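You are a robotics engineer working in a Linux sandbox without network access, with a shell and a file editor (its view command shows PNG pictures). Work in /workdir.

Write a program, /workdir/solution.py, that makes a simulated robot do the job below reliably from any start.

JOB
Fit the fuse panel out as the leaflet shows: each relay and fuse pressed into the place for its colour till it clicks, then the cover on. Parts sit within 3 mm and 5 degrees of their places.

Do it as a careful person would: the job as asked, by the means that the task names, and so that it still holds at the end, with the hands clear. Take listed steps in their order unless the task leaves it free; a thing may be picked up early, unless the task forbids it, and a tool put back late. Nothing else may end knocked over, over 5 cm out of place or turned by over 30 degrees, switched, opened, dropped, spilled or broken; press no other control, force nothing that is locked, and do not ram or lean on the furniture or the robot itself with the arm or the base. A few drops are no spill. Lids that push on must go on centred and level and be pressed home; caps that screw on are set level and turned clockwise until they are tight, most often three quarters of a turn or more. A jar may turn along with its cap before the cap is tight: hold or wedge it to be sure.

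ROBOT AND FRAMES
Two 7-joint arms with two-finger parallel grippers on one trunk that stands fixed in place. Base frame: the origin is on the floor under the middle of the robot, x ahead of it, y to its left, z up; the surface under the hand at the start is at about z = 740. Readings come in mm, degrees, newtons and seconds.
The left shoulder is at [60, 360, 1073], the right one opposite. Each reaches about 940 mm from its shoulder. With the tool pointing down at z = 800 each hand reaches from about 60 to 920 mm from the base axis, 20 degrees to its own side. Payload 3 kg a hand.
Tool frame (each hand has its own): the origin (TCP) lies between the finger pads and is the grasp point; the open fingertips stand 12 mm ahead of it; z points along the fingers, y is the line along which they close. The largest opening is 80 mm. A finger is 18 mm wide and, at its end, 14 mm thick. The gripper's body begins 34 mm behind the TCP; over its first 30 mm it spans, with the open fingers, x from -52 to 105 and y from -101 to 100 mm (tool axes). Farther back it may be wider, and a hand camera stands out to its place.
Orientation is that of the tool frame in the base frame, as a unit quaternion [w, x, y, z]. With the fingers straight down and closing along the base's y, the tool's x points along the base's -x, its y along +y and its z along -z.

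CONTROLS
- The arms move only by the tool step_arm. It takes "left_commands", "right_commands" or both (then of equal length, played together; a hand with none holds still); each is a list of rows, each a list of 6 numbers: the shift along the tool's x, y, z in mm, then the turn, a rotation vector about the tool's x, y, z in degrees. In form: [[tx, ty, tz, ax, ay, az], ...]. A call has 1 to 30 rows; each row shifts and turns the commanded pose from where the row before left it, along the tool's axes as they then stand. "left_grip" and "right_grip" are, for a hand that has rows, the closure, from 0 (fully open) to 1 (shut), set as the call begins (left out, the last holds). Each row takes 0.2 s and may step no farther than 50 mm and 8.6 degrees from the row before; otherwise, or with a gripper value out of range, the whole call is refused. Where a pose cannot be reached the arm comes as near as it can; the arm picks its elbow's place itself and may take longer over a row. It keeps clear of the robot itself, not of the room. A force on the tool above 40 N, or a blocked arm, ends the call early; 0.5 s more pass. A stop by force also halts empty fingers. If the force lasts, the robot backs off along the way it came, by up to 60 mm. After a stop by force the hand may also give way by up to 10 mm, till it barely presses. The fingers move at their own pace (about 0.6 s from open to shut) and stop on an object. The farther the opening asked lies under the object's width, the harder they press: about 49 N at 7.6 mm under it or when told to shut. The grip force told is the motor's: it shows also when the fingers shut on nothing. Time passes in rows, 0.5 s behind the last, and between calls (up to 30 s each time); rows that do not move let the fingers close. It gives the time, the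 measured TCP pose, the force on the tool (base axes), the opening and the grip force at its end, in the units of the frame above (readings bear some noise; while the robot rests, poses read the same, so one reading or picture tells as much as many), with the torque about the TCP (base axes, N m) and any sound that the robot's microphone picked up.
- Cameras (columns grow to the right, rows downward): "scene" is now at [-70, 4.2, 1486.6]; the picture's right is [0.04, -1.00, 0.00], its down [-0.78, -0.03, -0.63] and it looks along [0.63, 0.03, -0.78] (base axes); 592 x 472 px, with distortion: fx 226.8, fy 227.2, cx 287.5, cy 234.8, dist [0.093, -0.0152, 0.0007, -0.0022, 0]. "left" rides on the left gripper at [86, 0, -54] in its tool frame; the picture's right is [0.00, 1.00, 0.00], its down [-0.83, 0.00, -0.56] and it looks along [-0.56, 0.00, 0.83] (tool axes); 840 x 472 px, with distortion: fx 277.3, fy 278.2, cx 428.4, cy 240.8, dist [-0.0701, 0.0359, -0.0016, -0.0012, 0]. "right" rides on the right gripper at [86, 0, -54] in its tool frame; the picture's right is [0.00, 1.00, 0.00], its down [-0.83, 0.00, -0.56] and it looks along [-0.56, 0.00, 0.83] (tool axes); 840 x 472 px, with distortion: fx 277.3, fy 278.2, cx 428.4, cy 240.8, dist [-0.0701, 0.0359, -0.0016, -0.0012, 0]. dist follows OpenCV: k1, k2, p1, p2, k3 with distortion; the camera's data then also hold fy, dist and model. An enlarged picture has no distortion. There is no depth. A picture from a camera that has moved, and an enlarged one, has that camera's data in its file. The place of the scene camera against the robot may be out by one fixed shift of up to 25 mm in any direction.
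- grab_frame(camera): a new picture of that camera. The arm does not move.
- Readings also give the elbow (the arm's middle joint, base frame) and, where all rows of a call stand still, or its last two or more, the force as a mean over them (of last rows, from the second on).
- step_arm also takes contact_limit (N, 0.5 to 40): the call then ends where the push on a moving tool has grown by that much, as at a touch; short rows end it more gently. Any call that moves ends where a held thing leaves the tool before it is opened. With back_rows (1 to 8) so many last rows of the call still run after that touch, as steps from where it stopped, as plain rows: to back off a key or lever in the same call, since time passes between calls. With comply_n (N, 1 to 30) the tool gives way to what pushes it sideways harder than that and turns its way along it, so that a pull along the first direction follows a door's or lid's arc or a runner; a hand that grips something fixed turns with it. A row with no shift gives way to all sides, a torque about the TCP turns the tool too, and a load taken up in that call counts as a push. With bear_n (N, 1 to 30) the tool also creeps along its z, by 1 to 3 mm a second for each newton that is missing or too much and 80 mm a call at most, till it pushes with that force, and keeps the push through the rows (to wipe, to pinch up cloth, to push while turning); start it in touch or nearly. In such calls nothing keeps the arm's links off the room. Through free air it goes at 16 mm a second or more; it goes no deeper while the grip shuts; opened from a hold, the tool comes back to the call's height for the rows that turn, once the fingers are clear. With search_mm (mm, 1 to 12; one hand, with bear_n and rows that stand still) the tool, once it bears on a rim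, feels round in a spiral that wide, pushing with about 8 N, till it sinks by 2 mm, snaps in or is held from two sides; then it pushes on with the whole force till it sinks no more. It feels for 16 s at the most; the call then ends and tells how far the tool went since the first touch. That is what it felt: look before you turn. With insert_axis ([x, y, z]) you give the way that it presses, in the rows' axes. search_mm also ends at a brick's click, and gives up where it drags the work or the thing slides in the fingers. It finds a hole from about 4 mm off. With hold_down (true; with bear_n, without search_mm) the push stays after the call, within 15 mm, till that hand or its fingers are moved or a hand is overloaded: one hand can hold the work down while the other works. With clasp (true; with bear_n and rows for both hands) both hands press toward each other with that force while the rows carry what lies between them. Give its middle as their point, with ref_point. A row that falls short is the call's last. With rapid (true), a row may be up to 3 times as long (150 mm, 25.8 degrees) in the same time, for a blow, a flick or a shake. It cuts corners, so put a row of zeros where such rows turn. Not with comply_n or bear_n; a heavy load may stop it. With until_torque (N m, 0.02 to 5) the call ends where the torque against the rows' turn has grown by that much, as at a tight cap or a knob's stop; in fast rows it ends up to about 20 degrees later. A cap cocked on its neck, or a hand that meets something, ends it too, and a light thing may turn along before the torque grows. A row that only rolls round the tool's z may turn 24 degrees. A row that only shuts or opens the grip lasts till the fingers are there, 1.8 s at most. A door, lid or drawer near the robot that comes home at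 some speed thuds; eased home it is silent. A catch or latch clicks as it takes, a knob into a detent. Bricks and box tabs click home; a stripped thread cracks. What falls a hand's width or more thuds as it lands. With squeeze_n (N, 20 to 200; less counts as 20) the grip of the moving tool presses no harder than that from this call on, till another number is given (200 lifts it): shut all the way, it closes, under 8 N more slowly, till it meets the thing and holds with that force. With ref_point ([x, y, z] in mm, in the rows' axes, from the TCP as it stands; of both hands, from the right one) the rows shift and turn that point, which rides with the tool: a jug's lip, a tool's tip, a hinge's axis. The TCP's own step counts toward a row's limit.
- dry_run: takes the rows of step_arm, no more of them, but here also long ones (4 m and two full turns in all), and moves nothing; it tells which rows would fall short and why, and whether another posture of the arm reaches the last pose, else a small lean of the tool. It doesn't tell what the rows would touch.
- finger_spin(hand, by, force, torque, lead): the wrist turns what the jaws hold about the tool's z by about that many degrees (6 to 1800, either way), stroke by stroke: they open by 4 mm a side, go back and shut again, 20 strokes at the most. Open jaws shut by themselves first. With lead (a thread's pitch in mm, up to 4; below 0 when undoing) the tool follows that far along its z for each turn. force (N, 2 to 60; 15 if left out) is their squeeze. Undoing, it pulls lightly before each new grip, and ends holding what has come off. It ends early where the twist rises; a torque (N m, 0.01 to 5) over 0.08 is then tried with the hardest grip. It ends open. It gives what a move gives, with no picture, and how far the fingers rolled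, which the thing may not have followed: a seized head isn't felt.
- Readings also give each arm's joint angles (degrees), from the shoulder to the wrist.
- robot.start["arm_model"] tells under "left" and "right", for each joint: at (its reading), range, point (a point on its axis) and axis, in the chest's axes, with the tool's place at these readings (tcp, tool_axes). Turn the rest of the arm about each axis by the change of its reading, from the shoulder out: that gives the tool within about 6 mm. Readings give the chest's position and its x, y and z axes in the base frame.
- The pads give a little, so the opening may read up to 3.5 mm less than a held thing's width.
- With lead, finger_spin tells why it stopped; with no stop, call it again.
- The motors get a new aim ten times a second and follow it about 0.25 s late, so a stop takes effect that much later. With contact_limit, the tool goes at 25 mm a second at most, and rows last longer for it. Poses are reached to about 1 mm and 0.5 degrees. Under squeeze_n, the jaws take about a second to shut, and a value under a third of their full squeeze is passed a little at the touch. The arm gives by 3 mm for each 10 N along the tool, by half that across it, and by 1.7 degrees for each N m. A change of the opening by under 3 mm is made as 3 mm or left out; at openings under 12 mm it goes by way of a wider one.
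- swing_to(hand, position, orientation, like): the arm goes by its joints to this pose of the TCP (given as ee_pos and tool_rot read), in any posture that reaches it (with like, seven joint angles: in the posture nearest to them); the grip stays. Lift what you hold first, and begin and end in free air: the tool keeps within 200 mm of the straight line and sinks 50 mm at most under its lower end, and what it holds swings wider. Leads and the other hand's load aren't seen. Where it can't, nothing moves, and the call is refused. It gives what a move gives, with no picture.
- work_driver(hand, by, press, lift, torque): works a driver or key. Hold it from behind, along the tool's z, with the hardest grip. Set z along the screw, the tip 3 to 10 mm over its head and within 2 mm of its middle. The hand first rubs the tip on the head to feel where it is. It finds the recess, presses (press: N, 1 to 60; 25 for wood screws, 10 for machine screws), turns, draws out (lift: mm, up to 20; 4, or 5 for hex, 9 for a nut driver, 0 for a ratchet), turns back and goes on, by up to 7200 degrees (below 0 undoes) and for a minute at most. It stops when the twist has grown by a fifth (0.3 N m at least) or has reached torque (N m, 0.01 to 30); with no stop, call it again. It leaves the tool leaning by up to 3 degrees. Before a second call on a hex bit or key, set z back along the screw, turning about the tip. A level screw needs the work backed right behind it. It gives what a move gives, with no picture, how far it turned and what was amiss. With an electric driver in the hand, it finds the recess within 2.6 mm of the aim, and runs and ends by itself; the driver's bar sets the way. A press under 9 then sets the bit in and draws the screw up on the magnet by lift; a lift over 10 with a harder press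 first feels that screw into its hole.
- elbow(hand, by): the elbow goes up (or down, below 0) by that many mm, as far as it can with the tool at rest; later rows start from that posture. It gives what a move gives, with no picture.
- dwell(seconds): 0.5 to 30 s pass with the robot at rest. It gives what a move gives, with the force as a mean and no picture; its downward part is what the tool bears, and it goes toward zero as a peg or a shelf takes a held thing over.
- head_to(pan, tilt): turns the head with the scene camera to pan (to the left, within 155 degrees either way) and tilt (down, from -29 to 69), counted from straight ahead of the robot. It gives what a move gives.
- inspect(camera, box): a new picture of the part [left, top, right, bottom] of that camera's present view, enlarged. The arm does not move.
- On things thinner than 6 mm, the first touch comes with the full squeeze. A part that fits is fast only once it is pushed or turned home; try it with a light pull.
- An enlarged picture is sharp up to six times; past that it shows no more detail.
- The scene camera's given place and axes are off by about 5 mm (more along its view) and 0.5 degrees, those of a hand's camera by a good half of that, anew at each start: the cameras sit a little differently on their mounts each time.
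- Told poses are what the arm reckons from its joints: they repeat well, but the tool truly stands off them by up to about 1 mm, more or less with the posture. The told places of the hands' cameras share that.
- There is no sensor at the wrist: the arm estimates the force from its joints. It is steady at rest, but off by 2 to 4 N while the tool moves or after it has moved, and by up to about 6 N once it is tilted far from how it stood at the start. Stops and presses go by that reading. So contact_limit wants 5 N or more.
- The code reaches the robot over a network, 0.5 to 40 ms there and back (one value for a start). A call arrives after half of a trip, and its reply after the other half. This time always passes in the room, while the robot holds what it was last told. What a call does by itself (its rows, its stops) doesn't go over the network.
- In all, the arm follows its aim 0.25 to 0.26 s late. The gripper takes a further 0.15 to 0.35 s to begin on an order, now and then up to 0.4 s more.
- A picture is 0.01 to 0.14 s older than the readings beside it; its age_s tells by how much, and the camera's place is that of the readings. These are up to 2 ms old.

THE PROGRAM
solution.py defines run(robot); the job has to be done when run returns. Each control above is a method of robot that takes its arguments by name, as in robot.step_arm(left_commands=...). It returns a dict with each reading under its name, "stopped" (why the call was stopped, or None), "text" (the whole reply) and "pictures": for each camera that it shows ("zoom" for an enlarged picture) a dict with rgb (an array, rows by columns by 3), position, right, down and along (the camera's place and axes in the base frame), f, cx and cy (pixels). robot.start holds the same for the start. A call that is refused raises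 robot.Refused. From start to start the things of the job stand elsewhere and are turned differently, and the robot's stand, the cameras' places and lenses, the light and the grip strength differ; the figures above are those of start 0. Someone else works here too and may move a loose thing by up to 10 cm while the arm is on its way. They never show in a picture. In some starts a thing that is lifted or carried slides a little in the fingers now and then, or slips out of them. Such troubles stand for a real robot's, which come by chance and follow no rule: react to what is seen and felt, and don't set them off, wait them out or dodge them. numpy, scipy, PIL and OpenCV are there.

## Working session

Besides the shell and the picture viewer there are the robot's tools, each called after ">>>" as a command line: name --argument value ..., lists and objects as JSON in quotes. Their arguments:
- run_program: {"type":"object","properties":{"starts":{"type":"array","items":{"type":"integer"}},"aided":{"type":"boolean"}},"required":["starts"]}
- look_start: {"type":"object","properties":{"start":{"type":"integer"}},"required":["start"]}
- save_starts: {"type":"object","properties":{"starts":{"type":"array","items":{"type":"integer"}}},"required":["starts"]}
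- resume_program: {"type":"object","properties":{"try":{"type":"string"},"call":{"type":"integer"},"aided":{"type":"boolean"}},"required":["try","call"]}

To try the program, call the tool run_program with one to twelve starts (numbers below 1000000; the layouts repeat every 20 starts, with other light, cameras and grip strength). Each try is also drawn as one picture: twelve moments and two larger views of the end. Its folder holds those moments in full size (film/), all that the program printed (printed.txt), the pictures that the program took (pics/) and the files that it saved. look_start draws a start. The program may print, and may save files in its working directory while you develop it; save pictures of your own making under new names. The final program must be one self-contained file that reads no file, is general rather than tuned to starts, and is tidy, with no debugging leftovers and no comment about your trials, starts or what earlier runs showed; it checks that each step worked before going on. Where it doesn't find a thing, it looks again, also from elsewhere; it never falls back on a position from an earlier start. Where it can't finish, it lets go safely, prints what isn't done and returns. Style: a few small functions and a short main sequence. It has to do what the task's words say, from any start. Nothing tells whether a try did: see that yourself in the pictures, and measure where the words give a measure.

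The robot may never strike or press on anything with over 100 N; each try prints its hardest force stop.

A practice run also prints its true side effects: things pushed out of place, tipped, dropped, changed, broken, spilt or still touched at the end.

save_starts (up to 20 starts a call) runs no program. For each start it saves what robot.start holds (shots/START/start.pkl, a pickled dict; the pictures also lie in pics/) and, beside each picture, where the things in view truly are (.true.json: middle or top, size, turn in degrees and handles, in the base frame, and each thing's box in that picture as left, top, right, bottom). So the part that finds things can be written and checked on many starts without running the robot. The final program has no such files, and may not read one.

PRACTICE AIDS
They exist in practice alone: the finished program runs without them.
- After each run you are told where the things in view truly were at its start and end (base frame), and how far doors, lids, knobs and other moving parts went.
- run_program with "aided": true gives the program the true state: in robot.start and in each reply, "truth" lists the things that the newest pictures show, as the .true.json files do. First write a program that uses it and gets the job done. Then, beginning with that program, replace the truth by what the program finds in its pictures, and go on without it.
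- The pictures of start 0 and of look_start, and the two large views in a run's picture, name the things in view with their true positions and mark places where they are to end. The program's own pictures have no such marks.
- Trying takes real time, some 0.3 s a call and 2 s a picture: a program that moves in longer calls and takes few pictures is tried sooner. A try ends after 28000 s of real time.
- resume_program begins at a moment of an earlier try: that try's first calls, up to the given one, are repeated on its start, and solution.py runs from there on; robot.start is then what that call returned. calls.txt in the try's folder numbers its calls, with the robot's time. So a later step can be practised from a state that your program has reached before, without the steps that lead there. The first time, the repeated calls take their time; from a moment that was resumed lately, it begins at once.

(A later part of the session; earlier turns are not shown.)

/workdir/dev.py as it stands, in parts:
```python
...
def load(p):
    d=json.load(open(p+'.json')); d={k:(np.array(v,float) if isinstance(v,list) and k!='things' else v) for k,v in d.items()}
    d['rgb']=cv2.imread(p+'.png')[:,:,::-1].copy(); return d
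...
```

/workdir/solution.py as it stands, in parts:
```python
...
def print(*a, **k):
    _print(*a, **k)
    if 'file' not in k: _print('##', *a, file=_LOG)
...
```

```bash
cd /workdir && ./build >/dev/null; grep -n -i "swing" runs/036_start116/calls.txt; echo; grep -v -E "step_arm$|inspect$|dwell$|swing_to$" runs/036_start116/calls.txt runs/036_start119/calls.txt runs/035_start100/calls.txt | head; echo; ls runs/036_start116/film runs/036_start116/pics | head -40; echo; grep -h -i -E "force on|above 40|by force|over 40|overload|blocked" runs/02[4-9]*/log.txt runs/03*/log.txt | cut -c1-330 | head -30
```

```text
56:56 91.7 s swing_to
78:78 122.5 s swing_to
96:96 157.2 s swing_to
121:121 188.8 s swing_to
175:175 260.1 s swing_to
193:193 293.4 s swing_to
244:244 343.3 s swing_to
262:262 378.0 s swing_to
286:286 407.9 s swing_to
323:323 461.1 s swing_to
340:340 494.4 s swing_to
363:363 520.8 s swing_to
382:382 557.0 s swing_to
389:389 570.1 s swing_to
420:420 624.5 s swing_to
444:444 653.7 s swing_to
461:461 683.8 s swing_to
483:483 709.0 s swing_to
512:512 766.2 s swing_to
534:534 791.9 s swing_to
565:565 856.0 s swing_to
587:587 881.5 s swing_to


runs/036_start116/film:
00_0s.png
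01_34s.png
02_72s.png
03_113s.png
04_166s.png
05_235s.png
06_293s.png
07_408s.png
08_567s.png
09_742s.png
10_824s.png
11_952s.png

runs/036_start116/pics:
000_left.json
000_left.png
000_right.json
000_right.png
000_scene.json
000_scene.png
003_zoom.json
003_zoom.png
007_zoom.json
007_zoom.png
011_zoom.json
011_zoom.png
014_zoom.json
014_zoom.png
020_zoom.json
020_zoom.png
025_zoom.json
025_zoom.png
030_zoom.json
030_zoom.png
034_zoom.json
034_zoom.png
039_zoom.json
039_zoom.png
044_zoom.json

196 t274 step_ right=1 -> [703.0, -125.0, 798.4] F [-1.6, -1.5, 4.8] gap 20.9 q [25, 45, -6, 94, 6, 41, 16] stopped in row 1 (right hand): the force on the tool passed its limit at 47 N (the readings are from after the stop); the commanded pose is now the measured one ['stops so far: 1, the hardest at 47 N', 'stopped in row 1 (r
329 t467 step_ left=1 left_grip=1.0 -> [552.1, 49.7, 757.5] F [0.3, 0.5, 1.9] gap 20.5 q [18, 38, 13, 118, -18, 26, 23] stopped in row 1 (left hand): the force on the tool passed its limit at 40 N (the readings are from after the stop); the commanded pose is now the measured one ['stops so far: 2, the hardest at 47 N', 'stopped 
539 t759 step_ right=1 -> [652.6, -137.1, 792.9] F [1.5, 0.7, 1.3] gap 7.9 q [32, 39, -12, 107, 14, 36, 12] stopped in row 1 (right hand): the force on the tool passed its limit at 47 N (the readings are from after the stop); the commanded pose is now the measured one ['heard: snap', 'stops so far: 3, the hardest at 47 N', 'stop
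34 t60 step_ right=4 contact_limit=8 -> [460.8, -139.3, 761.9] F [0.2, 0.2, 1.3] gap 27.2 q [26, 25, 2, 143, -4, 13, -149] stopped in row 4 (right hand): the force on the tool changed by as much as was asked; the commanded pose now lies on the row's line, as far along as the tool got ["stopped in row 4 (right hand): the force on
153 t258 step_ left=1 -> [653.1, 74.8, 799.7] F [-4.8, 1.6, 4.8] gap 21.1 q [43, 43, -18, 101, 20, 39, 13] stopped in row 1 (left hand): the force on the tool passed its limit at 41 N (the readings are from after the stop); the commanded pose is now the measured one ['stops so far: 1, the hardest at 41 N', 'stopped in row 1 (lef
289 t445 step_ left=4 contact_limit=8 -> [460.8, 139.9, 757.3] F [-0.7, 0.6, 1.2] gap 27.8 q [4, 28, 21, 137, -14, 26, -144] stopped in row 4 (left hand): the force on the tool changed by as much as was asked; the commanded pose now lies on the row's line, as far along as the tool got ['stops so far: 1, the hardest at 41 N', "st
597 t878 step_ right=3 -> [625.6, 1.3, 820.3] F [-4.6, -3.4, 3.7] gap 13.8 q [16, 43, 19, 97, -18, 45, -47] stopped in row 3 (right hand): the force on the tool passed its limit at 45 N (the readings are from after the stop); the commanded pose is now the measured one ['stops so far: 2, the hardest at 45 N', 'stopped in row 3 (r
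62 t90 step_ left=1 -> [653.8, 74.7, 797.4] F [-2.8, 2.0, 3.1] gap 21.1 q [46, 44, -22, 101, 24, 39, 11] stopped in row 1 (left hand): the force on the tool passed its limit at 43 N (the readings are from after the stop); the commanded pose is now the measured one ['stops so far: 1, the hardest at 43 N', 'stopped in row 1 (left 
202 t268 step_ left=1 -> [653.3, -75.2, 797.9] F [-2.6, 0.9, 4.5] gap 21.0 q [46, 54, -13, 78, 14, 48, 29] stopped in row 1 (left hand): the force on the tool passed its limit at 43 N (the readings are from after the stop); the commanded pose is now the measured one ['stops so far: 2, the hardest at 43 N', 'stopped in row 1 (lef
308 t416 step_ left=4 contact_limit=8 -> [455.2, 142.9, 755.3] F [0.5, -0.1, -0.4] gap 32.5 q [38, 26, -7, 143, 16, 12, 77] stopped in row 4 (left hand): the force on the tool changed by as much as was asked; the commanded pose now lies on the row's line, as far along as the tool got ['stops so far: 2, the hardest at 43 N', "sto
58 t83 step_ left=1 -> [703.5, 75.2, 798.9] F [-2.4, 1.5, 3.8] gap 21.0 q [43, 51, -23, 88, 25, 46, 10] stopped in row 1 (left hand): the force on the tool passed its limit at 41 N (the readings are from after the stop); the commanded pose is now the measured one ['stops so far: 1, the hardest at 41 N', 'stopped in row 1 (left h
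171 t235 step_ right=1 -> [703.7, -24.8, 798.0] F [-2.4, 0.0, 7.8] gap 21.3 q [38, 53, -13, 81, 14, 48, 20] stopped in row 1 (right hand): the force on the tool passed its limit at 40 N (the readings are from after the stop); the commanded pose is now the measured one ['stops so far: 2, the hardest at 41 N', 'stopped in row 1 (r
179 t240 step_ right=1 -> [703.4, -24.9, 798.0] F [-0.8, -0.6, 7.2] gap 21.3 q [38, 52, -13, 82, 14, 47, 20] stopped in row 1 (right hand): the force on the tool passed its limit at 41 N (the readings are from after the stop); the commanded pose is now the measured one ['stops so far: 3, the hardest at 41 N', 'stopped in row 1 (
188 t247 step_ right=1 -> [702.8, -25.0, 797.3] F [-1.2, -1.8, 6.1] gap 21.3 q [38, 52, -13, 83, 14, 45, 20] stopped in row 1 (right hand): the force on the tool passed its limit at 43 N (the readings are from after the stop); the commanded pose is now the measured one ['stops so far: 4, the hardest at 43 N', 'stopped in row 1 (
199 t255 step_ right=1 -> [702.6, -24.9, 795.1] F [-3.1, -3.1, 8.8] gap 21.3 q [38, 52, -13, 83, 13, 44, 21] stopped in row 1 (right hand): the force on the tool passed its limit at 42 N (the readings are from after the stop); the commanded pose is now the measured one ['heard: snap', 'stops so far: 5, the hardest at 43 N', 'sto
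106 t132 step_ left=1 -> [603.1, 75.3, 799.3] F [-2.2, -0.5, 4.7] gap 21.0 q [38, 35, -10, 113, 10, 32, 21] stopped in row 1 (left hand): the force on the tool passed its limit at 40 N (the readings are from after the stop); the commanded pose is now the measured one ['stops so far: 1, the hardest at 40 N', 'stopped in row 1 (le
202 t247 step_ right=1 -> [602.1, -25.2, 795.4] F [-1.9, -4.3, 3.6] gap 21.2 q [41, 39, -10, 106, 10, 36, 25] stopped in row 1 (right hand): the force on the tool passed its limit at 43 N (the readings are from after the stop); the commanded pose is now the measured one ['heard: snap', 'stops so far: 2, the hardest at 43 N', 'st
260 t369 step_ left=4 contact_limit=8 -> [440.2, 142.1, 757.1] F [-0.3, -0.9, 1.4] gap 20.5 q [12, 25, 12, 145, -25, 11, 108] stopped in row 4 (left hand): the force on the tool changed by as much as was asked; the commanded pose now lies on the row's line, as far along as the tool got ["stopped in row 4 (left hand): the force o
339 t464 step_ left=1 -> [553.1, -20.9, 791.8] F [0.6, -0.4, 2.9] gap 7.9 q [47, 37, -9, 110, 12, 33, 30] stopped in row 1 (left hand): the force on the tool passed its limit at 56 N (the readings are from after the stop); the commanded pose is now the measured one ['heard: snap', 'stops so far: 1, the hardest at 56 N', 'stopped
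558 t782 step_ right=5 contact_limit=12 -> [576.7, -41.6, 815.9] F [0.1, -0.4, 1.5] gap 25.9 q [21, 32, 11, 115, -12, 32, -49] stopped in row 5 (right hand): the force on the tool changed by as much as was asked; the commanded pose now lies on the row's line, as far along as the tool got ['stops so far: 1, the hardest at 56 N', 
608 t859 step_ right=5 contact_limit=12 -> [577.0, -42.2, 815.9] F [0.8, -1.1, 2.6] gap 25.9 q [17, 33, 14, 115, -16, 33, -48] stopped in row 5 (right hand): the force on the tool changed by as much as was asked; the commanded pose now lies on the row's line, as far along as the tool got ['stops so far: 1, the hardest at 56 N', 
633 t897 step_ right=5 contact_limit=12 -> [577.1, -41.6, 815.9] F [0.1, 0.2, -0.4] gap 25.9 q [16, 33, 15, 115, -17, 33, -46] stopped in row 5 (right hand): the force on the tool changed by as much as was asked; the commanded pose now lies on the row's line, as far along as the tool got ['stops so far: 1, the hardest at 56 N', 
667 t946 step_ right=4 contact_limit=8 -> [574.9, -41.4, 816.1] F [0.5, 1.2, -0.3] gap 13.7 q [13, 33, 18, 115, -20, 34, -45] stopped in row 4 (right hand): the force on the tool changed by as much as was asked; the commanded pose now lies on the row's line, as far along as the tool got ['stops so far: 1, the hardest at 56 N', "
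80 t120 step_ right=4 contact_limit=8 -> [459.8, -70.0, 761.7] F [-0.8, -0.1, 0.2] gap 27.2 q [15, 30, 17, 135, -28, 18, -124] stopped in row 4 (right hand): the force on the tool changed by as much as was asked; the commanded pose now lies on the row's line, as far along as the tool got ["stopped in row 4 (right hand): the forc
120 t169 step_ left=1 -> [653.6, -24.7, 798.8] F [-3.7, 3.9, 7.7] gap 21.0 q [44, 49, -13, 88, 14, 44, 25] stopped in row 1 (left hand): the force on the tool passed its limit at 41 N (the readings are from after the stop); the commanded pose is now the measured one ['stops so far: 1, the hardest at 41 N', 'stopped in row 1 (lef
239 t318 step_ left=1 -> [653.4, -124.8, 798.3] F [-5.0, 2.2, 6.8] gap 21.1 q [46, 61, -12, 64, 12, 56, 34] stopped in row 1 (left hand): the force on the tool passed its limit at 47 N (the readings are from after the stop); the commanded pose is now the measured one ['stops so far: 2, the hardest at 47 N', 'stopped in row 1 (le
249 t325 step_ left=1 -> [653.0, -124.6, 797.5] F [-4.9, 1.9, 4.4] gap 21.1 q [47, 61, -11, 66, 12, 54, 34] stopped in row 1 (left hand): the force on the tool passed its limit at 41 N (the readings are from after the stop); the commanded pose is now the measured one ['stops so far: 3, the hardest at 47 N', 'stopped in row 1 (le
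320 t420 step_ right=1 -> [602.2, 36.9, 790.6] F [-0.5, -0.7, 1.1] gap 8.2 q [46, 44, -11, 97, 13, 39, 28] stopped in row 1 (right hand): the force on the tool passed its limit at 56 N (the readings are from after the stop); the commanded pose is now the measured one ['heard: snap', 'stops so far: 4, the hardest at 56 N', 'stopp
73 t109 step_ left=1 -> [653.6, 175.2, 797.6] F [-2.3, 1.4, 5.1] gap 21.1 q [34, 37, -16, 111, 18, 32, 6] stopped in row 1 (left hand): the force on the tool passed its limit at 40 N (the readings are from after the stop); the commanded pose is now the measured one ['stops so far: 1, the hardest at 40 N', 'stopped in row 1 (left
127 t168 step_ left=1 -> [653.8, 125.3, 798.1] F [-2.4, 0.1, 3.3] gap 21.1 q [33, 39, -12, 107, 13, 34, 14] stopped in row 1 (left hand): the force on the tool passed its limit at 45 N (the readings are from after the stop); the commanded pose is now the measured one ['stops so far: 2, the hardest at 45 N', 'stopped in row 1 (le
```

```bash
cd /workdir && grep -h -o -E "stopped in row [0-9]+ \([a-z]+ hand\): [^;]*" runs/02[4-9]*/log.txt runs/03*/log.txt | sed -E 's/row [0-9]+ \([a-z]+ hand\)//; s/[0-9.]+/N/g' | sort | uniq -c | sort -rn; grep -l "found no way" runs/*/log.txt runs/*/printed.txt
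```

```text
    141 stopped in : the force on the tool passed its limit at N N (the readings are from after the stop)
     58 stopped in : the held thing left the tool
     50 stopped in : it sank and bears again, or is held from two sides
     28 stopped in : the force on the tool changed by as much as was asked
runs/036_start116/printed.txt
```

```bash
cd /workdir && sed -n 360,425p runs/036_start116/calls.txt | tr '\n' ';'; echo; cat runs/036_start116/printed.txt; python - <<'E'
import json,glob
for f in sorted(glob.glob('runs/036_start116/pics/*_zoom.json')):
    n=int(f.split('/')[-1][:3])
    if 360<n<430:
        d=json.load(open(f)); print(n, [round(x) for x in d['position']], [round(x,2) for x in d['along']], round(d['f']))
E
```

```text
360 515.1 s step_arm;361 518.4 s step_arm;362 519.1 s step_arm;363 520.8 s swing_to;364 523.8 s step_arm;365 524.8 s dwell;366 524.8 s inspect;367 526.3 s step_arm;368 527.8 s step_arm;369 529.1 s step_arm;370 530.2 s step_arm;371 536.8 s step_arm;372 537.9 s step_arm;373 537.9 s inspect;374 541.7 s step_arm;375 542.9 s step_arm;376 544.4 s step_arm;377 545.5 s step_arm;378 546.6 s step_arm;379 547.5 s step_arm;380 550.6 s step_arm;381 551.5 s step_arm;382 557.0 s swing_to;383 560.1 s step_arm;384 561.4 s step_arm;385 562.5 s step_arm;386 563.4 s step_arm;387 566.9 s step_arm;388 568.4 s step_arm;389 570.1 s swing_to;390 573.0 s step_arm;391 574.0 s dwell;392 574.0 s inspect;393 576.5 s step_arm;394 577.5 s dwell;395 577.5 s inspect;396 580.1 s step_arm;397 582.5 s step_arm;398 583.6 s dwell;399 583.6 s inspect;400 585.3 s step_arm;401 586.3 s dwell;402 586.3 s inspect;403 589.2 s step_arm;404 596.8 s step_arm;405 597.8 s dwell;406 597.8 s inspect;407 599.6 s step_arm;408 601.1 s step_arm;409 602.0 s step_arm;410 603.1 s step_arm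;411 606.2 s step_arm;412 606.2 s inspect;413 610.1 s step_arm;414 611.2 s step_arm;415 612.7 s step_arm;416 613.8 s step_arm;417 615.1 s step_arm;418 616.1 s step_arm;419 619.2 s step_arm;420 624.5 s swing_to;421 627.2 s step_arm;422 631.7 s step_arm;423 631.7 s inspect;424 631.8 s inspect;425 634.2 s step_arm;
Setback: it found no way there; nothing moved.
366 [531, 441, 885] [0.55, -0.04, -0.84] 955
372 [469, 111, 818] [0.0, -0.98, -0.19] 896
384 [466, -23, 870] [0.57, 0.0, -0.82] 947
385 [466, -23, 870] [0.57, 0.0, -0.82] 560
408 [407, 1, 882] [0.24, -0.52, -0.82] 927
416 [470, -112, 818] [0.0, 0.98, -0.19] 862
```

View /workdir/runs/036_start116/film.png

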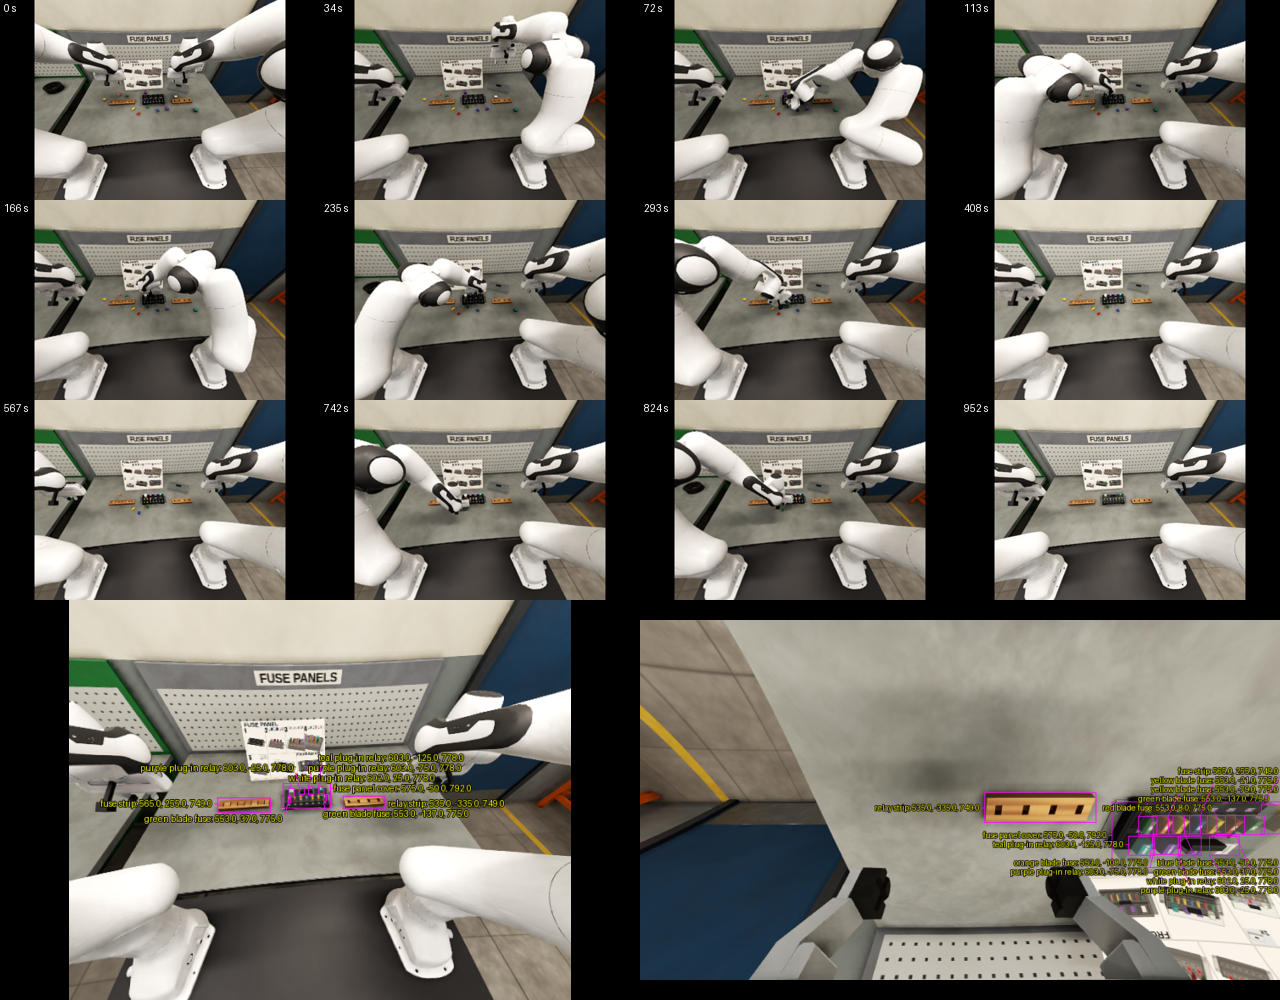

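```bash
cd /workdir && python - <<'E'
import glob,re,collections
c=collections.Counter(); durs=[]
for f in sorted(glob.glob('runs/02[7-9]*/log.txt')+glob.glob('runs/03*/log.txt')):
    L=open(f).read().split('\n')
    T={int(l.split()[0]):float(l.split()[1]) for l in open(f.replace('log.txt','calls.txt')) if l.strip()}
    for i,l in enumerate(L):
        if 'passed its limit' in l and not l.startswith('##'):
            nxt=next((m.split()[1] for m in L[i+1:] if m.startswith('   >')),None)
            m=re.match(r'(\d+) t\d+ step_ (\w+)=(\d+)(.*?) -> \[([^\]]*)\].*?gap ([\d.]+).*?limit at (\d+) N',l)
            n=int(m[1]); z=float(m[5].split(',')[2]); gap=float(m[6])
            kind='press_home' if nxt=='press_home' and m[3]=='1' else 'cover press' if 12<gap<15 and 810<z<830 else 'OTHER'
            c[kind]+=1
            if kind=='OTHER': print(f,l[:200])
            else: durs.append((kind,round(T.get(n,0)-T.get(n-1,0),1),int(m[7])))
print(c); print(durs)
E
python - <<'E'
for run in ('035_start100','036_start116','036_start119'):
    rows=[l.split() for l in open(f'/workdir/runs/{run}/calls.txt') if l.strip()]
    t=[float(r[1]) for r in rows]; name=[r[3] for r in rows]
    print(run)
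    for i in range(2,len(rows)):
        if name[i]=='inspect' and name[i-1]=='inspect':
            j=i+1; d=[]
            while j<len(rows) and name[j]=='step_arm': d.append(round(t[j]-t[j-1],1)); j+=1
            print('  ',i+1,' '.join(map(str,d)))
E
```

```text
runs/027_start15/log.txt 197 t275 step_ right=1 -> [703.2, -125.7, 798.2] F [-5.7, -0.4, 6.3] gap 21.3 q [22, 44, -2, 95, 3, 40, 18] stopped in row 1 (right hand): the force on the tool passed its limit at 43 N (the readings 
runs/027_start19/log.txt 623 t927 step_ right=1 bear_n=25 search_mm=4 -> [724.8, 50.3, 819.0] F [-0.2, -0.4, 1.0] gap 55.8 q [45, 53, -17, 87, -36, 15, -108] stopped in row 1 (right hand): the force on the tool passed its lim
runs/028_start1/log.txt 466 t748 step_ left=1 -> [554.4, 84.6, 828.5] F [0.6, -0.6, 1.4] gap 8.2 q [47, 26, -17, 124, 14, 31, 20] stopped in row 1 (left hand): the force on the tool passed its limit at 58 N (the readings are
runs/028_start1/log.txt 505 t815 step_ right=1 -> [552.9, 88.7, 825.2] F [0.7, 0.1, 1.5] gap 8.2 q [56, 40, -15, 100, 14, 42, 33] stopped in row 1 (right hand): the force on the tool passed its limit at 63 N (the readings ar
runs/028_start1/log.txt 540 t881 step_ right=1 -> [554.6, 88.6, 826.3] F [-0.5, 0.8, 4.1] gap 7.8 q [56, 40, -15, 100, 14, 41, 34] stopped in row 1 (right hand): the force on the tool passed its limit at 42 N (the readings a
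runs/028_start1/log.txt 578 t950 step_ left=12 -> [551.7, 86.9, 825.3] F [0.6, 0.2, 1.0] gap 8.2 q [45, 26, -15, 124, 13, 31, 20] stopped in row 12 (left hand): the force on the tool passed its limit at 45 N (the readings ar
runs/028_start1/log.txt 614 t1019 step_ left=1 -> [554.4, 84.8, 825.4] F [0.1, 0.3, 2.7] gap 8.2 q [46, 27, -16, 123, 13, 31, 20] stopped in row 1 (left hand): the force on the tool passed its limit at 42 N (the readings are
runs/028_start1/log.txt 655 t1086 step_ right=1 -> [554.3, 88.8, 826.0] F [-0.5, 0.0, 3.9] gap 8.2 q [56, 40, -15, 100, 14, 42, 33] stopped in row 1 (right hand): the force on the tool passed its limit at 43 N (the readings 
runs/028_start1/log.txt 700 t1173 step_ left=1 -> [555.1, 86.3, 825.1] F [-2.0, 2.2, 6.3] gap 8.2 q [45, 27, -16, 124, 12, 31, 21] stopped in row 1 (left hand): the force on the tool passed its limit at 45 N (the readings ar
runs/028_start1/log.txt 746 t1258 step_ left=1 -> [555.1, 86.0, 824.3] F [0.6, 1.6, 4.2] gap 8.2 q [45, 27, -16, 124, 13, 31, 20] stopped in row 1 (left hand): the force on the tool passed its limit at 42 N (the readings are
runs/028_start1/log.txt 793 t1343 step_ right=1 -> [555.3, 88.7, 826.9] F [-0.8, 0.9, 5.5] gap 8.2 q [56, 40, -15, 99, 15, 42, 33] stopped in row 1 (right hand): the force on the tool passed its limit at 42 N (the readings a
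Counter({'OTHER': 11})
[]
035_start100
   52 1.8 0.7 0.8 0.7 0.7 0.7 0.8 0.7 0.7 0.7 0.7 0.8 0.7 0.7 0.7 0.8 0.7 0.7 0.7 0.7 0.8 0.7 0.7 0.7 0.7 0.8 0.7 0.7 0.7 1.2 0.9 3.3
   118 1.7 0.8 0.7 0.7 0.7 0.8 0.7 0.7 0.7 0.7 0.8 0.7 0.9 0.7 1.4 1.0 3.5
   170 1.7 0.7 0.7 0.7 0.7 0.8 0.7 0.7 0.7 0.8 0.7 0.7 0.7 1.2 0.9 3.7
   208 1.7 0.8 0.7 0.7 0.7 0.7 0.8 0.7 0.7 0.7 0.8 0.7 0.7 0.7 0.7 0.8 0.7 0.7 1.1 1.0 3.9
   251 1.6 0.8 0.7 0.7 0.7 0.8 0.7 0.7 0.7 0.8 0.7 0.7 0.7 0.8 1.7 0.9 3.3 0.8
   291 1.7 0.7 0.7 0.7 0.8 0.7 0.7 0.7 0.7 0.8 0.7 0.7 0.7 0.8 1.4 0.9 3.2
   330 1.9 0.7 0.7 0.7 0.8 0.7 0.7 0.7 0.8 0.7 0.7 0.7 0.8 0.7 0.7 0.7 0.7 0.8 0.7 0.7 0.7 0.7 0.8 1.1 1.1 3.1
   380 1.7 0.8 0.7 0.7 0.7 0.8 0.7 0.7 0.7 0.7 0.8 0.7 0.7 0.7 1.5 0.9 2.9
   430 1.8 0.7 0.8 0.7 0.7 0.7 0.7 0.8 0.7 0.7 0.7 0.8 0.7 0.7 1.5 1.0 2.7
   468 1.8 0.7 0.7 0.7 0.7 0.8 0.7 0.7 0.7 0.8 0.7 0.7 0.7 0.7 1.6 0.9 2.7
   521 1.9 0.8 0.7 0.7 0.7 0.7 0.8 0.7 0.7 0.7 0.8 0.7 0.7 1.5 1.0 2.5
   556 3.9 0.7 0.9 0.7 6.4 1.1 0.7 1.2 0.9 3.9 3.3
036_start116
   60 2.1 0.7 0.9 0.7 0.7 0.7 0.8 0.7 0.7 0.7 0.7 0.7 0.8 0.7 1.4 1.7 4.0
   100 2.3 0.7 0.7 0.8 0.7 0.7 0.7 0.7 0.7 0.7 0.8 0.7 0.7 0.7 0.7 0.8 0.7 1.4 0.9 4.1
   141 2.2 0.7 0.8 0.8 0.7 0.7 0.7 0.7 0.7 0.8 0.7 0.7 0.7 0.7 0.7 0.8 0.7 0.7 0.7 0.7 0.7 0.8 0.7 0.7 0.7 0.7 0.7 0.7 0.8 0.7 1.5 0.9 3.9
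   197 2.3 0.7 0.7 0.7 0.8 0.7 0.7 0.7 0.7 0.7 0.8 0.7 0.7 0.7 0.7 0.7 0.8 0.7 0.7 0.7 0.7 0.7 0.8 0.7 0.7 0.7 0.7 0.7 0.7 0.8 0.7 0.9 0.7 0.8 0.8 0.7 0.7 0.7 0.7 0.7 0.7 0.8 1.1 0.9 0.7 4.1
   266 2.2 0.7 0.7 0.7 0.7 0.7 0.7 0.8 0.7 0.7 0.7 0.7 0.7 0.8 2.3 0.9 0.7 4.1 0.7
   306 2.2 0.7 0.7 0.7 0.8 0.7 0.7 0.7 0.7 0.7 0.7 0.8 0.7 1.1 1.1 3.1
   344 2.1 0.7 0.8 0.7 0.7 0.7 0.7 0.8 0.7 0.7 0.7 0.7 0.7 0.7 1.2 0.9 3.3 0.7
   424 2.4 0.7 0.7 0.7 0.7 0.8 0.7 0.7 0.7 0.7 0.7 0.7 0.8 0.7 1.3 0.9 0.7 4.1 0.7
   465 2.1 0.7 0.7 0.8 0.7 0.7 0.7 0.7 0.7 0.7 0.8 0.7 0.7 0.7 1.1 0.9 2.9
   516 2.2 0.7 0.7 0.7 0.7 0.7 0.8 0.7 0.7 0.7 0.7 0.8 0.7 0.7 1.4 0.9 3.0
   569 2.1 0.9 0.7 0.7 0.7 0.7 0.8 0.7 0.7 0.7 0.7 0.7 0.8 0.7 1.5 1.1 2.5
   604 3.7 0.7 0.7 0.7 17.5 1.1 0.8 1.3 1.0 0.7 3.9 2.6 0.7
036_start119
   55 2.2 0.7 0.7 0.7 0.7 0.8 0.7 0.7 0.7 0.7 0.7 0.7 0.8 0.7 0.7 0.7 0.7 0.7 0.7 0.7 0.8 0.7 0.7 0.7 0.7 0.7 0.7 0.7 0.7 0.7 1.5 0.9 4.0
   122 2.1 0.7 0.7 0.7 0.8 0.7 0.7 0.7 0.7 0.7 0.7 0.8 0.7 0.8 0.7 0.7 0.7 1.1 1.1 4.0
   164 2.2 0.7 0.7 0.7 0.7 0.7 0.7 0.8 0.7 0.7 0.7 0.7 0.7 0.7 0.7 0.8 0.7 0.7 0.7 0.7 0.7 0.7 0.7 0.7 0.8 0.7 0.7 0.7 0.7 0.7 0.7 1.0 0.7 0.7 0.7 0.7 0.7 0.7 0.8 0.7 0.7 0.7 0.7 0.7 0.7 0.8 0.7 0.7 1.5 0.9 4.3
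   268 2.2 0.7 0.7 0.7 0.7 0.7 0.7 0.8 0.7 0.7 0.7 0.7 0.7 0.7 0.7 0.7 0.8 0.7 0.7 0.7 0.7 0.7 0.8 0.7 0.7 0.7 0.7 0.7 0.7 0.7 0.8 0.7 1.1 0.9 3.5 0.7 0.7
   341 2.2 0.7 0.7 0.8 0.7 0.7 0.7 0.7 0.7 0.7 0.8 0.7 0.7 0.7 1.4 0.9 3.8 1.4 0.8
   395 2.1 0.7 0.7 0.7 0.8 0.7 0.7 0.7 0.7 0.7 0.7 0.8 0.7 0.7 0.7 1.1 0.9 3.9 1.4
   437 2.2 0.7 0.7 0.7 0.8 0.7 0.7 0.7 0.7 0.7 0.7 0.8 0.7 0.7 0.7 1.4 1.1 3.7 0.7 0.7
   481 2.1 0.7 0.8 0.7 0.7 0.7 0.7 0.7 0.7 0.8 0.7 0.7 0.7 0.7 0.7 0.7 1.4 1.0 3.5 0.7
   523 2.2 0.7 0.7 0.7 0.7 0.8 0.7 0.8 0.7 0.7 0.7 0.7 0.7 0.7 0.7 1.5 0.9 4.2
   562 2.2 0.7 0.7 0.7 0.7 0.7 0.8 0.7 0.7 0.7 0.7 0.7 0.7 0.7 0.8 1.5 1.0 4.1
   633 2.3 0.7 0.7 0.7 0.7 0.7 0.8 0.7 0.7 0.7 0.7 0.7 0.7 0.7 0.7 1.2 1.6 4.1
   669 3.5 0.7 0.7 0.9 15.8 1.1 0.7 0.9 0.9 3.5 2.9 0.9
```

```bash
cd /workdir && cat > solution.py <<'E'
def run(robot):
    print(robot.start['text'])
E
sed -n 129,133p runs/035_start100/calls.txt; sed -n 226,231p runs/036_start116/calls.txt; sed -n 193,197p runs/036_start119/calls.txt
```

```text
129 186.7 s step_arm
130 187.4 s step_arm
131 188.3 s step_arm
132 189.0 s step_arm
133 190.4 s step_arm
226 325.0 s step_arm
227 325.8 s step_arm
228 326.5 s step_arm
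229 327.4 s step_arm
230 328.1 s step_arm
231 328.9 s step_arm
193 279.0 s step_arm
194 279.7 s step_arm
195 280.4 s step_arm
196 281.4 s step_arm
197 282.1 s step_arm
```

>>> resume_program --try "035_start100" --call 131

```text
start 100: the program ran to its end; ended at 188 s after 0 calls; force stops 1, the hardest at 40 N; side effects: panel relay1 is still touched; picture: runs/038_start100/film.png
truly, at the start (base frame, mm): fuse panel cover middle [759.0, -443.0, 768.0], turned 110.0 degrees; green blade fuse middle [605.0, 437.0, 744.0], turned 82.0 degrees; red blade fuse middle [690.0, 359.0, 744.0], turned 98.0 degrees; yellow blade fuse middle [717.0, 124.0, 744.0], turned -47.0 degrees; blue blade fuse middle [415.0, 58.0, 744.0], turned 68.0 degrees; yellow blade fuse middle [652.0, 212.0, 744.0], turned -32.0 degrees; orange blade fuse middle [373.0, 132.0, 744.0], turned 0.0 degrees; green blade fuse middle [655.0, 123.0, 744.0], turned -20.0 degrees; white plug-in relay middle [626.0, -230.0, 751.0], turned -137.0 degrees; purple plug-in relay middle [722.0, -223.0, 751.0], turned 46.0 degrees; purple plug-in relay middle [734.0, -35.0, 751.0], turned -8.0 degrees; teal plug-in relay middle [461.0, -69.0, 751.0], turned -120.0 degrees; relay strip middle [535.0, -335.0, 749.0], turned -90.0 degrees; fuse strip middle [565.0, 255.0, 749.0], turned -90.0 degrees
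truly, at the end (base frame, mm): fuse panel cover middle [759.0, -443.0, 768.0], turned 110.0 degrees; green blade fuse middle [605.0, 437.0, 744.0], turned 82.0 degrees; red blade fuse middle [690.0, 359.0, 744.0], turned 98.0 degrees; yellow blade fuse middle [717.0, 124.0, 744.0], turned -47.0 degrees; blue blade fuse middle [415.0, 58.0, 744.0], turned 68.0 degrees; yellow blade fuse middle [652.0, 212.0, 744.0], turned -32.0 degrees; orange blade fuse middle [373.0, 132.0, 744.0], turned 0.0 degrees; green blade fuse middle [655.0, 123.0, 744.0], turned -20.0 degrees; white plug-in relay middle [603.0, 25.0, 778.0], turned -90.0 degrees; purple plug-in relay middle [603.0, -25.0, 778.0], turned -90.0 degrees; purple plug-in relay middle [734.0, -35.0, 751.0], turned -8.0 degrees; teal plug-in relay middle [461.0, -69.0, 751.0], turned -120.0 degrees; leaflet middle [889.0, -38.0, 873.0], turned -90.0 degrees; fuse strip middle [565.0, 255.0, 749.0], turned -90.0 degrees; relay strip middle [535.0, -335.0, 749.0], turned -90.0 degrees
clock: 188.3
left_ee_pos: [603.0, -25.0, 795.8]
left_tool_rot: [-0.002, 0.001, 1.0, 0.0]
left_wrist_force: [2.0, -1.9, -1.3]
left_ft_torque: [0.19, 0.08, -0.18]
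left_finger_gap: 21.0
left_grip_force: 39.6
left_joint angles: [47.4, 43.3, -13.2, 98.7, 14.4, 39.8, 26.5]
left_elbow: [259.9, 170.0, 1248.1]
right_ee_pos: [400.2, -470.4, 1010.0]
right_tool_rot: [0.001, -0.001, 1.0, 0.0]
right_wrist_force: [1.1, -2.8, -1.0]
right_ft_torque: [0.19, 0.16, 0.2]
right_finger_gap: 42.2
right_grip_force: 0.0
right_joint angles: [-15.5, -29.6, -2.5, 157.6, -1.5, 51.9, -16.9]
right_elbow: [-21.9, -341.0, 1388.0]
left joints allow a turn about the tool's z of: [270.0, -110.0]
chest position: [0.2, -0.1, 1073.1]
chest axes: [[1.0, 0.0, -0.0001], [0.0, 1.0, 0.0], [0.0001, 0.0, 1.0]]
head pan, tilt: [1.2, 51.9]
heard: snap
stops so far: 1, the hardest at 40 N
stopped in row 1 (left hand): the force on the tool passed its limit at 40 N (the readings are from after the stop); the commanded pose is now the measured one
```

>>> resume_program --try "036_start116" --call 229

```text
start 116: the program ran to its end; ended at 327 s after 0 calls; force stops 1, the hardest at 42 N; side effects: panel relay3 is still touched; picture: runs/039_start116/film.png
truly, at the start (base frame, mm): fuse panel cover middle [727.0, -343.0, 768.0], turned -113.0 degrees; green blade fuse middle [492.0, 16.0, 744.0], turned 100.0 degrees; red blade fuse middle [427.0, 97.0, 744.0], turned 30.0 degrees; yellow blade fuse middle [486.0, 149.0, 744.0], turned 37.0 degrees; blue blade fuse middle [441.0, -79.0, 744.0], turned 116.0 degrees; yellow blade fuse middle [617.0, 435.0, 744.0], turned 173.0 degrees; orange blade fuse middle [678.0, 303.0, 744.0], turned -46.0 degrees; green blade fuse middle [650.0, 225.0, 744.0], turned -142.0 degrees; white plug-in relay middle [586.0, -287.0, 751.0], turned -178.0 degrees; purple plug-in relay middle [457.0,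 -172.0, 751.0], turned 15.0 degrees; purple plug-in relay middle [679.0, 30.0, 751.0], turned -179.0 degrees; teal plug-in relay middle [416.0, -429.0, 751.0], turned 78.0 degrees; fuse strip middle [565.0, 255.0, 749.0], turned -90.0 degrees; relay strip middle [535.0, -335.0, 749.0], turned -90.0 degrees; leaflet middle [840.0, 41.0, 873.0], turned -89.0 degrees
truly, at the end (base frame, mm): fuse panel cover middle [727.0, -343.0, 768.0], turned -113.0 degrees; green blade fuse middle [492.0, 16.0, 744.0], turned 100.0 degrees; red blade fuse middle [427.0, 97.0, 744.0], turned 30.0 degrees; yellow blade fuse middle [486.0, 149.0, 744.0], turned 37.0 degrees; blue blade fuse middle [441.0, -79.0, 744.0], turned 116.0 degrees; yellow blade fuse middle [617.0, 435.0, 744.0], turned 173.0 degrees; orange blade fuse middle [678.0, 303.0, 744.0], turned -46.0 degrees; green blade fuse middle [650.0, 225.0, 744.0], turned -142.0 degrees; white plug-in relay middle [602.0, 25.0, 778.0], turned -90.0 degrees; purple plug-in relay middle [603.0, -75.0, 778.0], turned -90.0 degrees; purple plug-in relay middle [603.0, -25.0, 778.0], turned 90.0 degrees; teal plug-in relay middle [603.0, -125.0, 781.0], turned -90.0 degrees; relay strip middle [535.0, -335.0, 749.0], turned -90.0 degrees; leaflet middle [840.0, 41.0, 873.0], turned -89.0 degrees; fuse strip middle [565.0, 255.0, 749.0], turned -90.0 degrees
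clock: 327.4
left_ee_pos: [601.8, -125.7, 798.7]
left_tool_rot: [-0.006, -0.003, 1.0, -0.003]
left_wrist_force: [-1.9, 0.4, 3.7]
left_ft_torque: [0.25, 0.24, 0.16]
left_finger_gap: 21.1
left_grip_force: 40.1
left_joint angles: [53.2, 53.5, -15.0, 79.4, 16.8, 49.7, 33.3]
left_elbow: [258.1, 131.1, 1197.0]
right_ee_pos: [399.5, -470.4, 1010.4]
right_tool_rot: [-0.002, 0.001, 1.0, 0.0]
right_wrist_force: [0.3, 2.8, 0.2]
right_ft_torque: [-0.33, -0.01, 0.03]
right_finger_gap: 42.2
right_grip_force: 0.1
right_joint angles: [-15.6, -29.5, -2.4, 157.5, -1.6, 52.2, -16.6]
right_elbow: [-22.0, -341.0, 1388.9]
left joints allow a turn about the tool's z of: [270.0, -100.0]
chest position: [-0.2, -0.1, 1073.0]
chest axes: [[1.0, 0.0, 0.0001], [0.0, 1.0, 0.0], [-0.0001, 0.0, 1.0]]
head pan, tilt: [-4.8, 48.8]
stops so far: 1, the hardest at 42 N
stopped in row 1 (left hand): the force on the tool passed its limit at 42 N (the readings are from after the stop); the commanded pose is now the measured one
```

>>> resume_program --try "036_start119" --call 196

```text
start 119: the program ran to its end; ended at 281 s after 0 calls; force stops 1, the hardest at 43 N; side effects: panel relay1 is still touched; picture: runs/040_start119/film.png
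truly, at the start (base frame, mm): fuse panel cover middle [881.0, -333.0, 768.0], turned -94.0 degrees; green blade fuse middle [806.0, 144.0, 744.0], turned -30.0 degrees; red blade fuse middle [593.0, 309.0, 744.0], turned -165.0 degrees; yellow blade fuse middle [719.0, 323.0, 744.0], turned -171.0 degrees; blue blade fuse middle [798.0, 228.0, 744.0], turned -146.0 degrees; yellow blade fuse middle [647.0, 464.0, 744.0], turned 28.0 degrees; orange blade fuse middle [560.0, 154.0, 744.0], turned -20.0 degrees; green blade fuse middle [651.0, 381.0, 744.0], turned 161.0 degrees; white plug-in relay middle [591.0, 7.0, 751.0], turned 135.0 degrees; purple plug-in relay middle [740.0, -143.0, 751.0], turned -30.0 degrees; purple plug-in relay middle [835.0, -131.0, 751.0], turned -53.0 degrees; teal plug-in relay middle [480.0, -88.0, 751.0], turned -144.0 degrees; fuse strip middle [766.0, 395.0, 749.0], turned -86.0 degrees; relay strip middle [685.0, -235.0, 749.0], turned -90.0 degrees; leaflet middle [987.0, 137.0, 873.0], turned -102.0 degrees
truly, at the end (base frame, mm): fuse panel cover middle [881.0, -333.0, 768.0], turned -94.0 degrees; green blade fuse middle [806.0, 144.0, 744.0], turned -30.0 degrees; red blade fuse middle [593.0, 309.0, 744.0], turned -165.0 degrees; yellow blade fuse middle [719.0, 323.0, 744.0], turned -171.0 degrees; blue blade fuse middle [798.0, 228.0, 744.0], turned -146.0 degrees; yellow blade fuse middle [647.0, 464.0, 744.0], turned 28.0 degrees; orange blade fuse middle [560.0, 154.0, 744.0], turned -20.0 degrees; green blade fuse middle [651.0, 381.0, 744.0], turned 161.0 degrees; white plug-in relay middle [753.0, 125.0, 779.0], turned -90.0 degrees; purple plug-in relay middle [754.0, 25.0, 780.0], turned -90.0 degrees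; purple plug-in relay middle [753.0, 75.0, 779.0], turned -90.0 degrees; teal plug-in relay middle [480.0, -88.0, 751.0], turned -144.0 degrees; leaflet middle [987.0, 137.0, 873.0], turned -102.0 degrees; relay strip middle [685.0, -235.0, 749.0], turned -90.0 degrees; fuse strip middle [766.0, 395.0, 749.0], turned -86.0 degrees
clock: 281.4
left_ee_pos: [753.5, 24.6, 798.0]
left_tool_rot: [0.0, 0.001, 1.0, 0.0]
left_wrist_force: [-3.3, 1.7, 3.5]
left_ft_torque: [0.09, -0.14, 0.05]
left_finger_gap: 21.1
left_grip_force: 40.2
left_joint angles: [33.9, 62.6, -13.2, 61.8, 14.0, 57.0, 20.0]
left_elbow: [333.9, 199.0, 1147.0]
right_ee_pos: [399.7, -470.1, 1010.2]
right_tool_rot: [0.002, 0.001, 1.0, 0.002]
right_wrist_force: [0.5, -1.1, -0.2]
right_ft_torque: [0.1, -0.1, -0.06]
right_finger_gap: 42.1
right_grip_force: 0.1
right_joint angles: [-15.7, -29.7, -2.4, 157.7, -1.2, 51.8, -17.1]
right_elbow: [-21.8, -340.0, 1387.9]
left joints allow a turn about the tool's z of: [250.0, -110.0]
chest position: [-0.0, -0.1, 1073.0]
chest axes: [[1.0, 0.0, 0.0001], [0.0, 1.0, 0.0], [-0.0001, 0.0, 1.0]]
head pan, tilt: [3.7, 46.3]
stops so far: 1, the hardest at 43 N
stopped in row 1 (left hand): the force on the tool passed its limit at 43 N (the readings are from after the stop); the commanded pose is now the measured one
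```

```bash
cd /workdir && ./build && cmp solution.py runs/035_start100/solution.py && cmp solution.py runs/036_start119/solution.py && echo identical && grep -c -E "_LOG|DEV ONLY" solution.py
```

```text
1428 solution.py
identical
0
```

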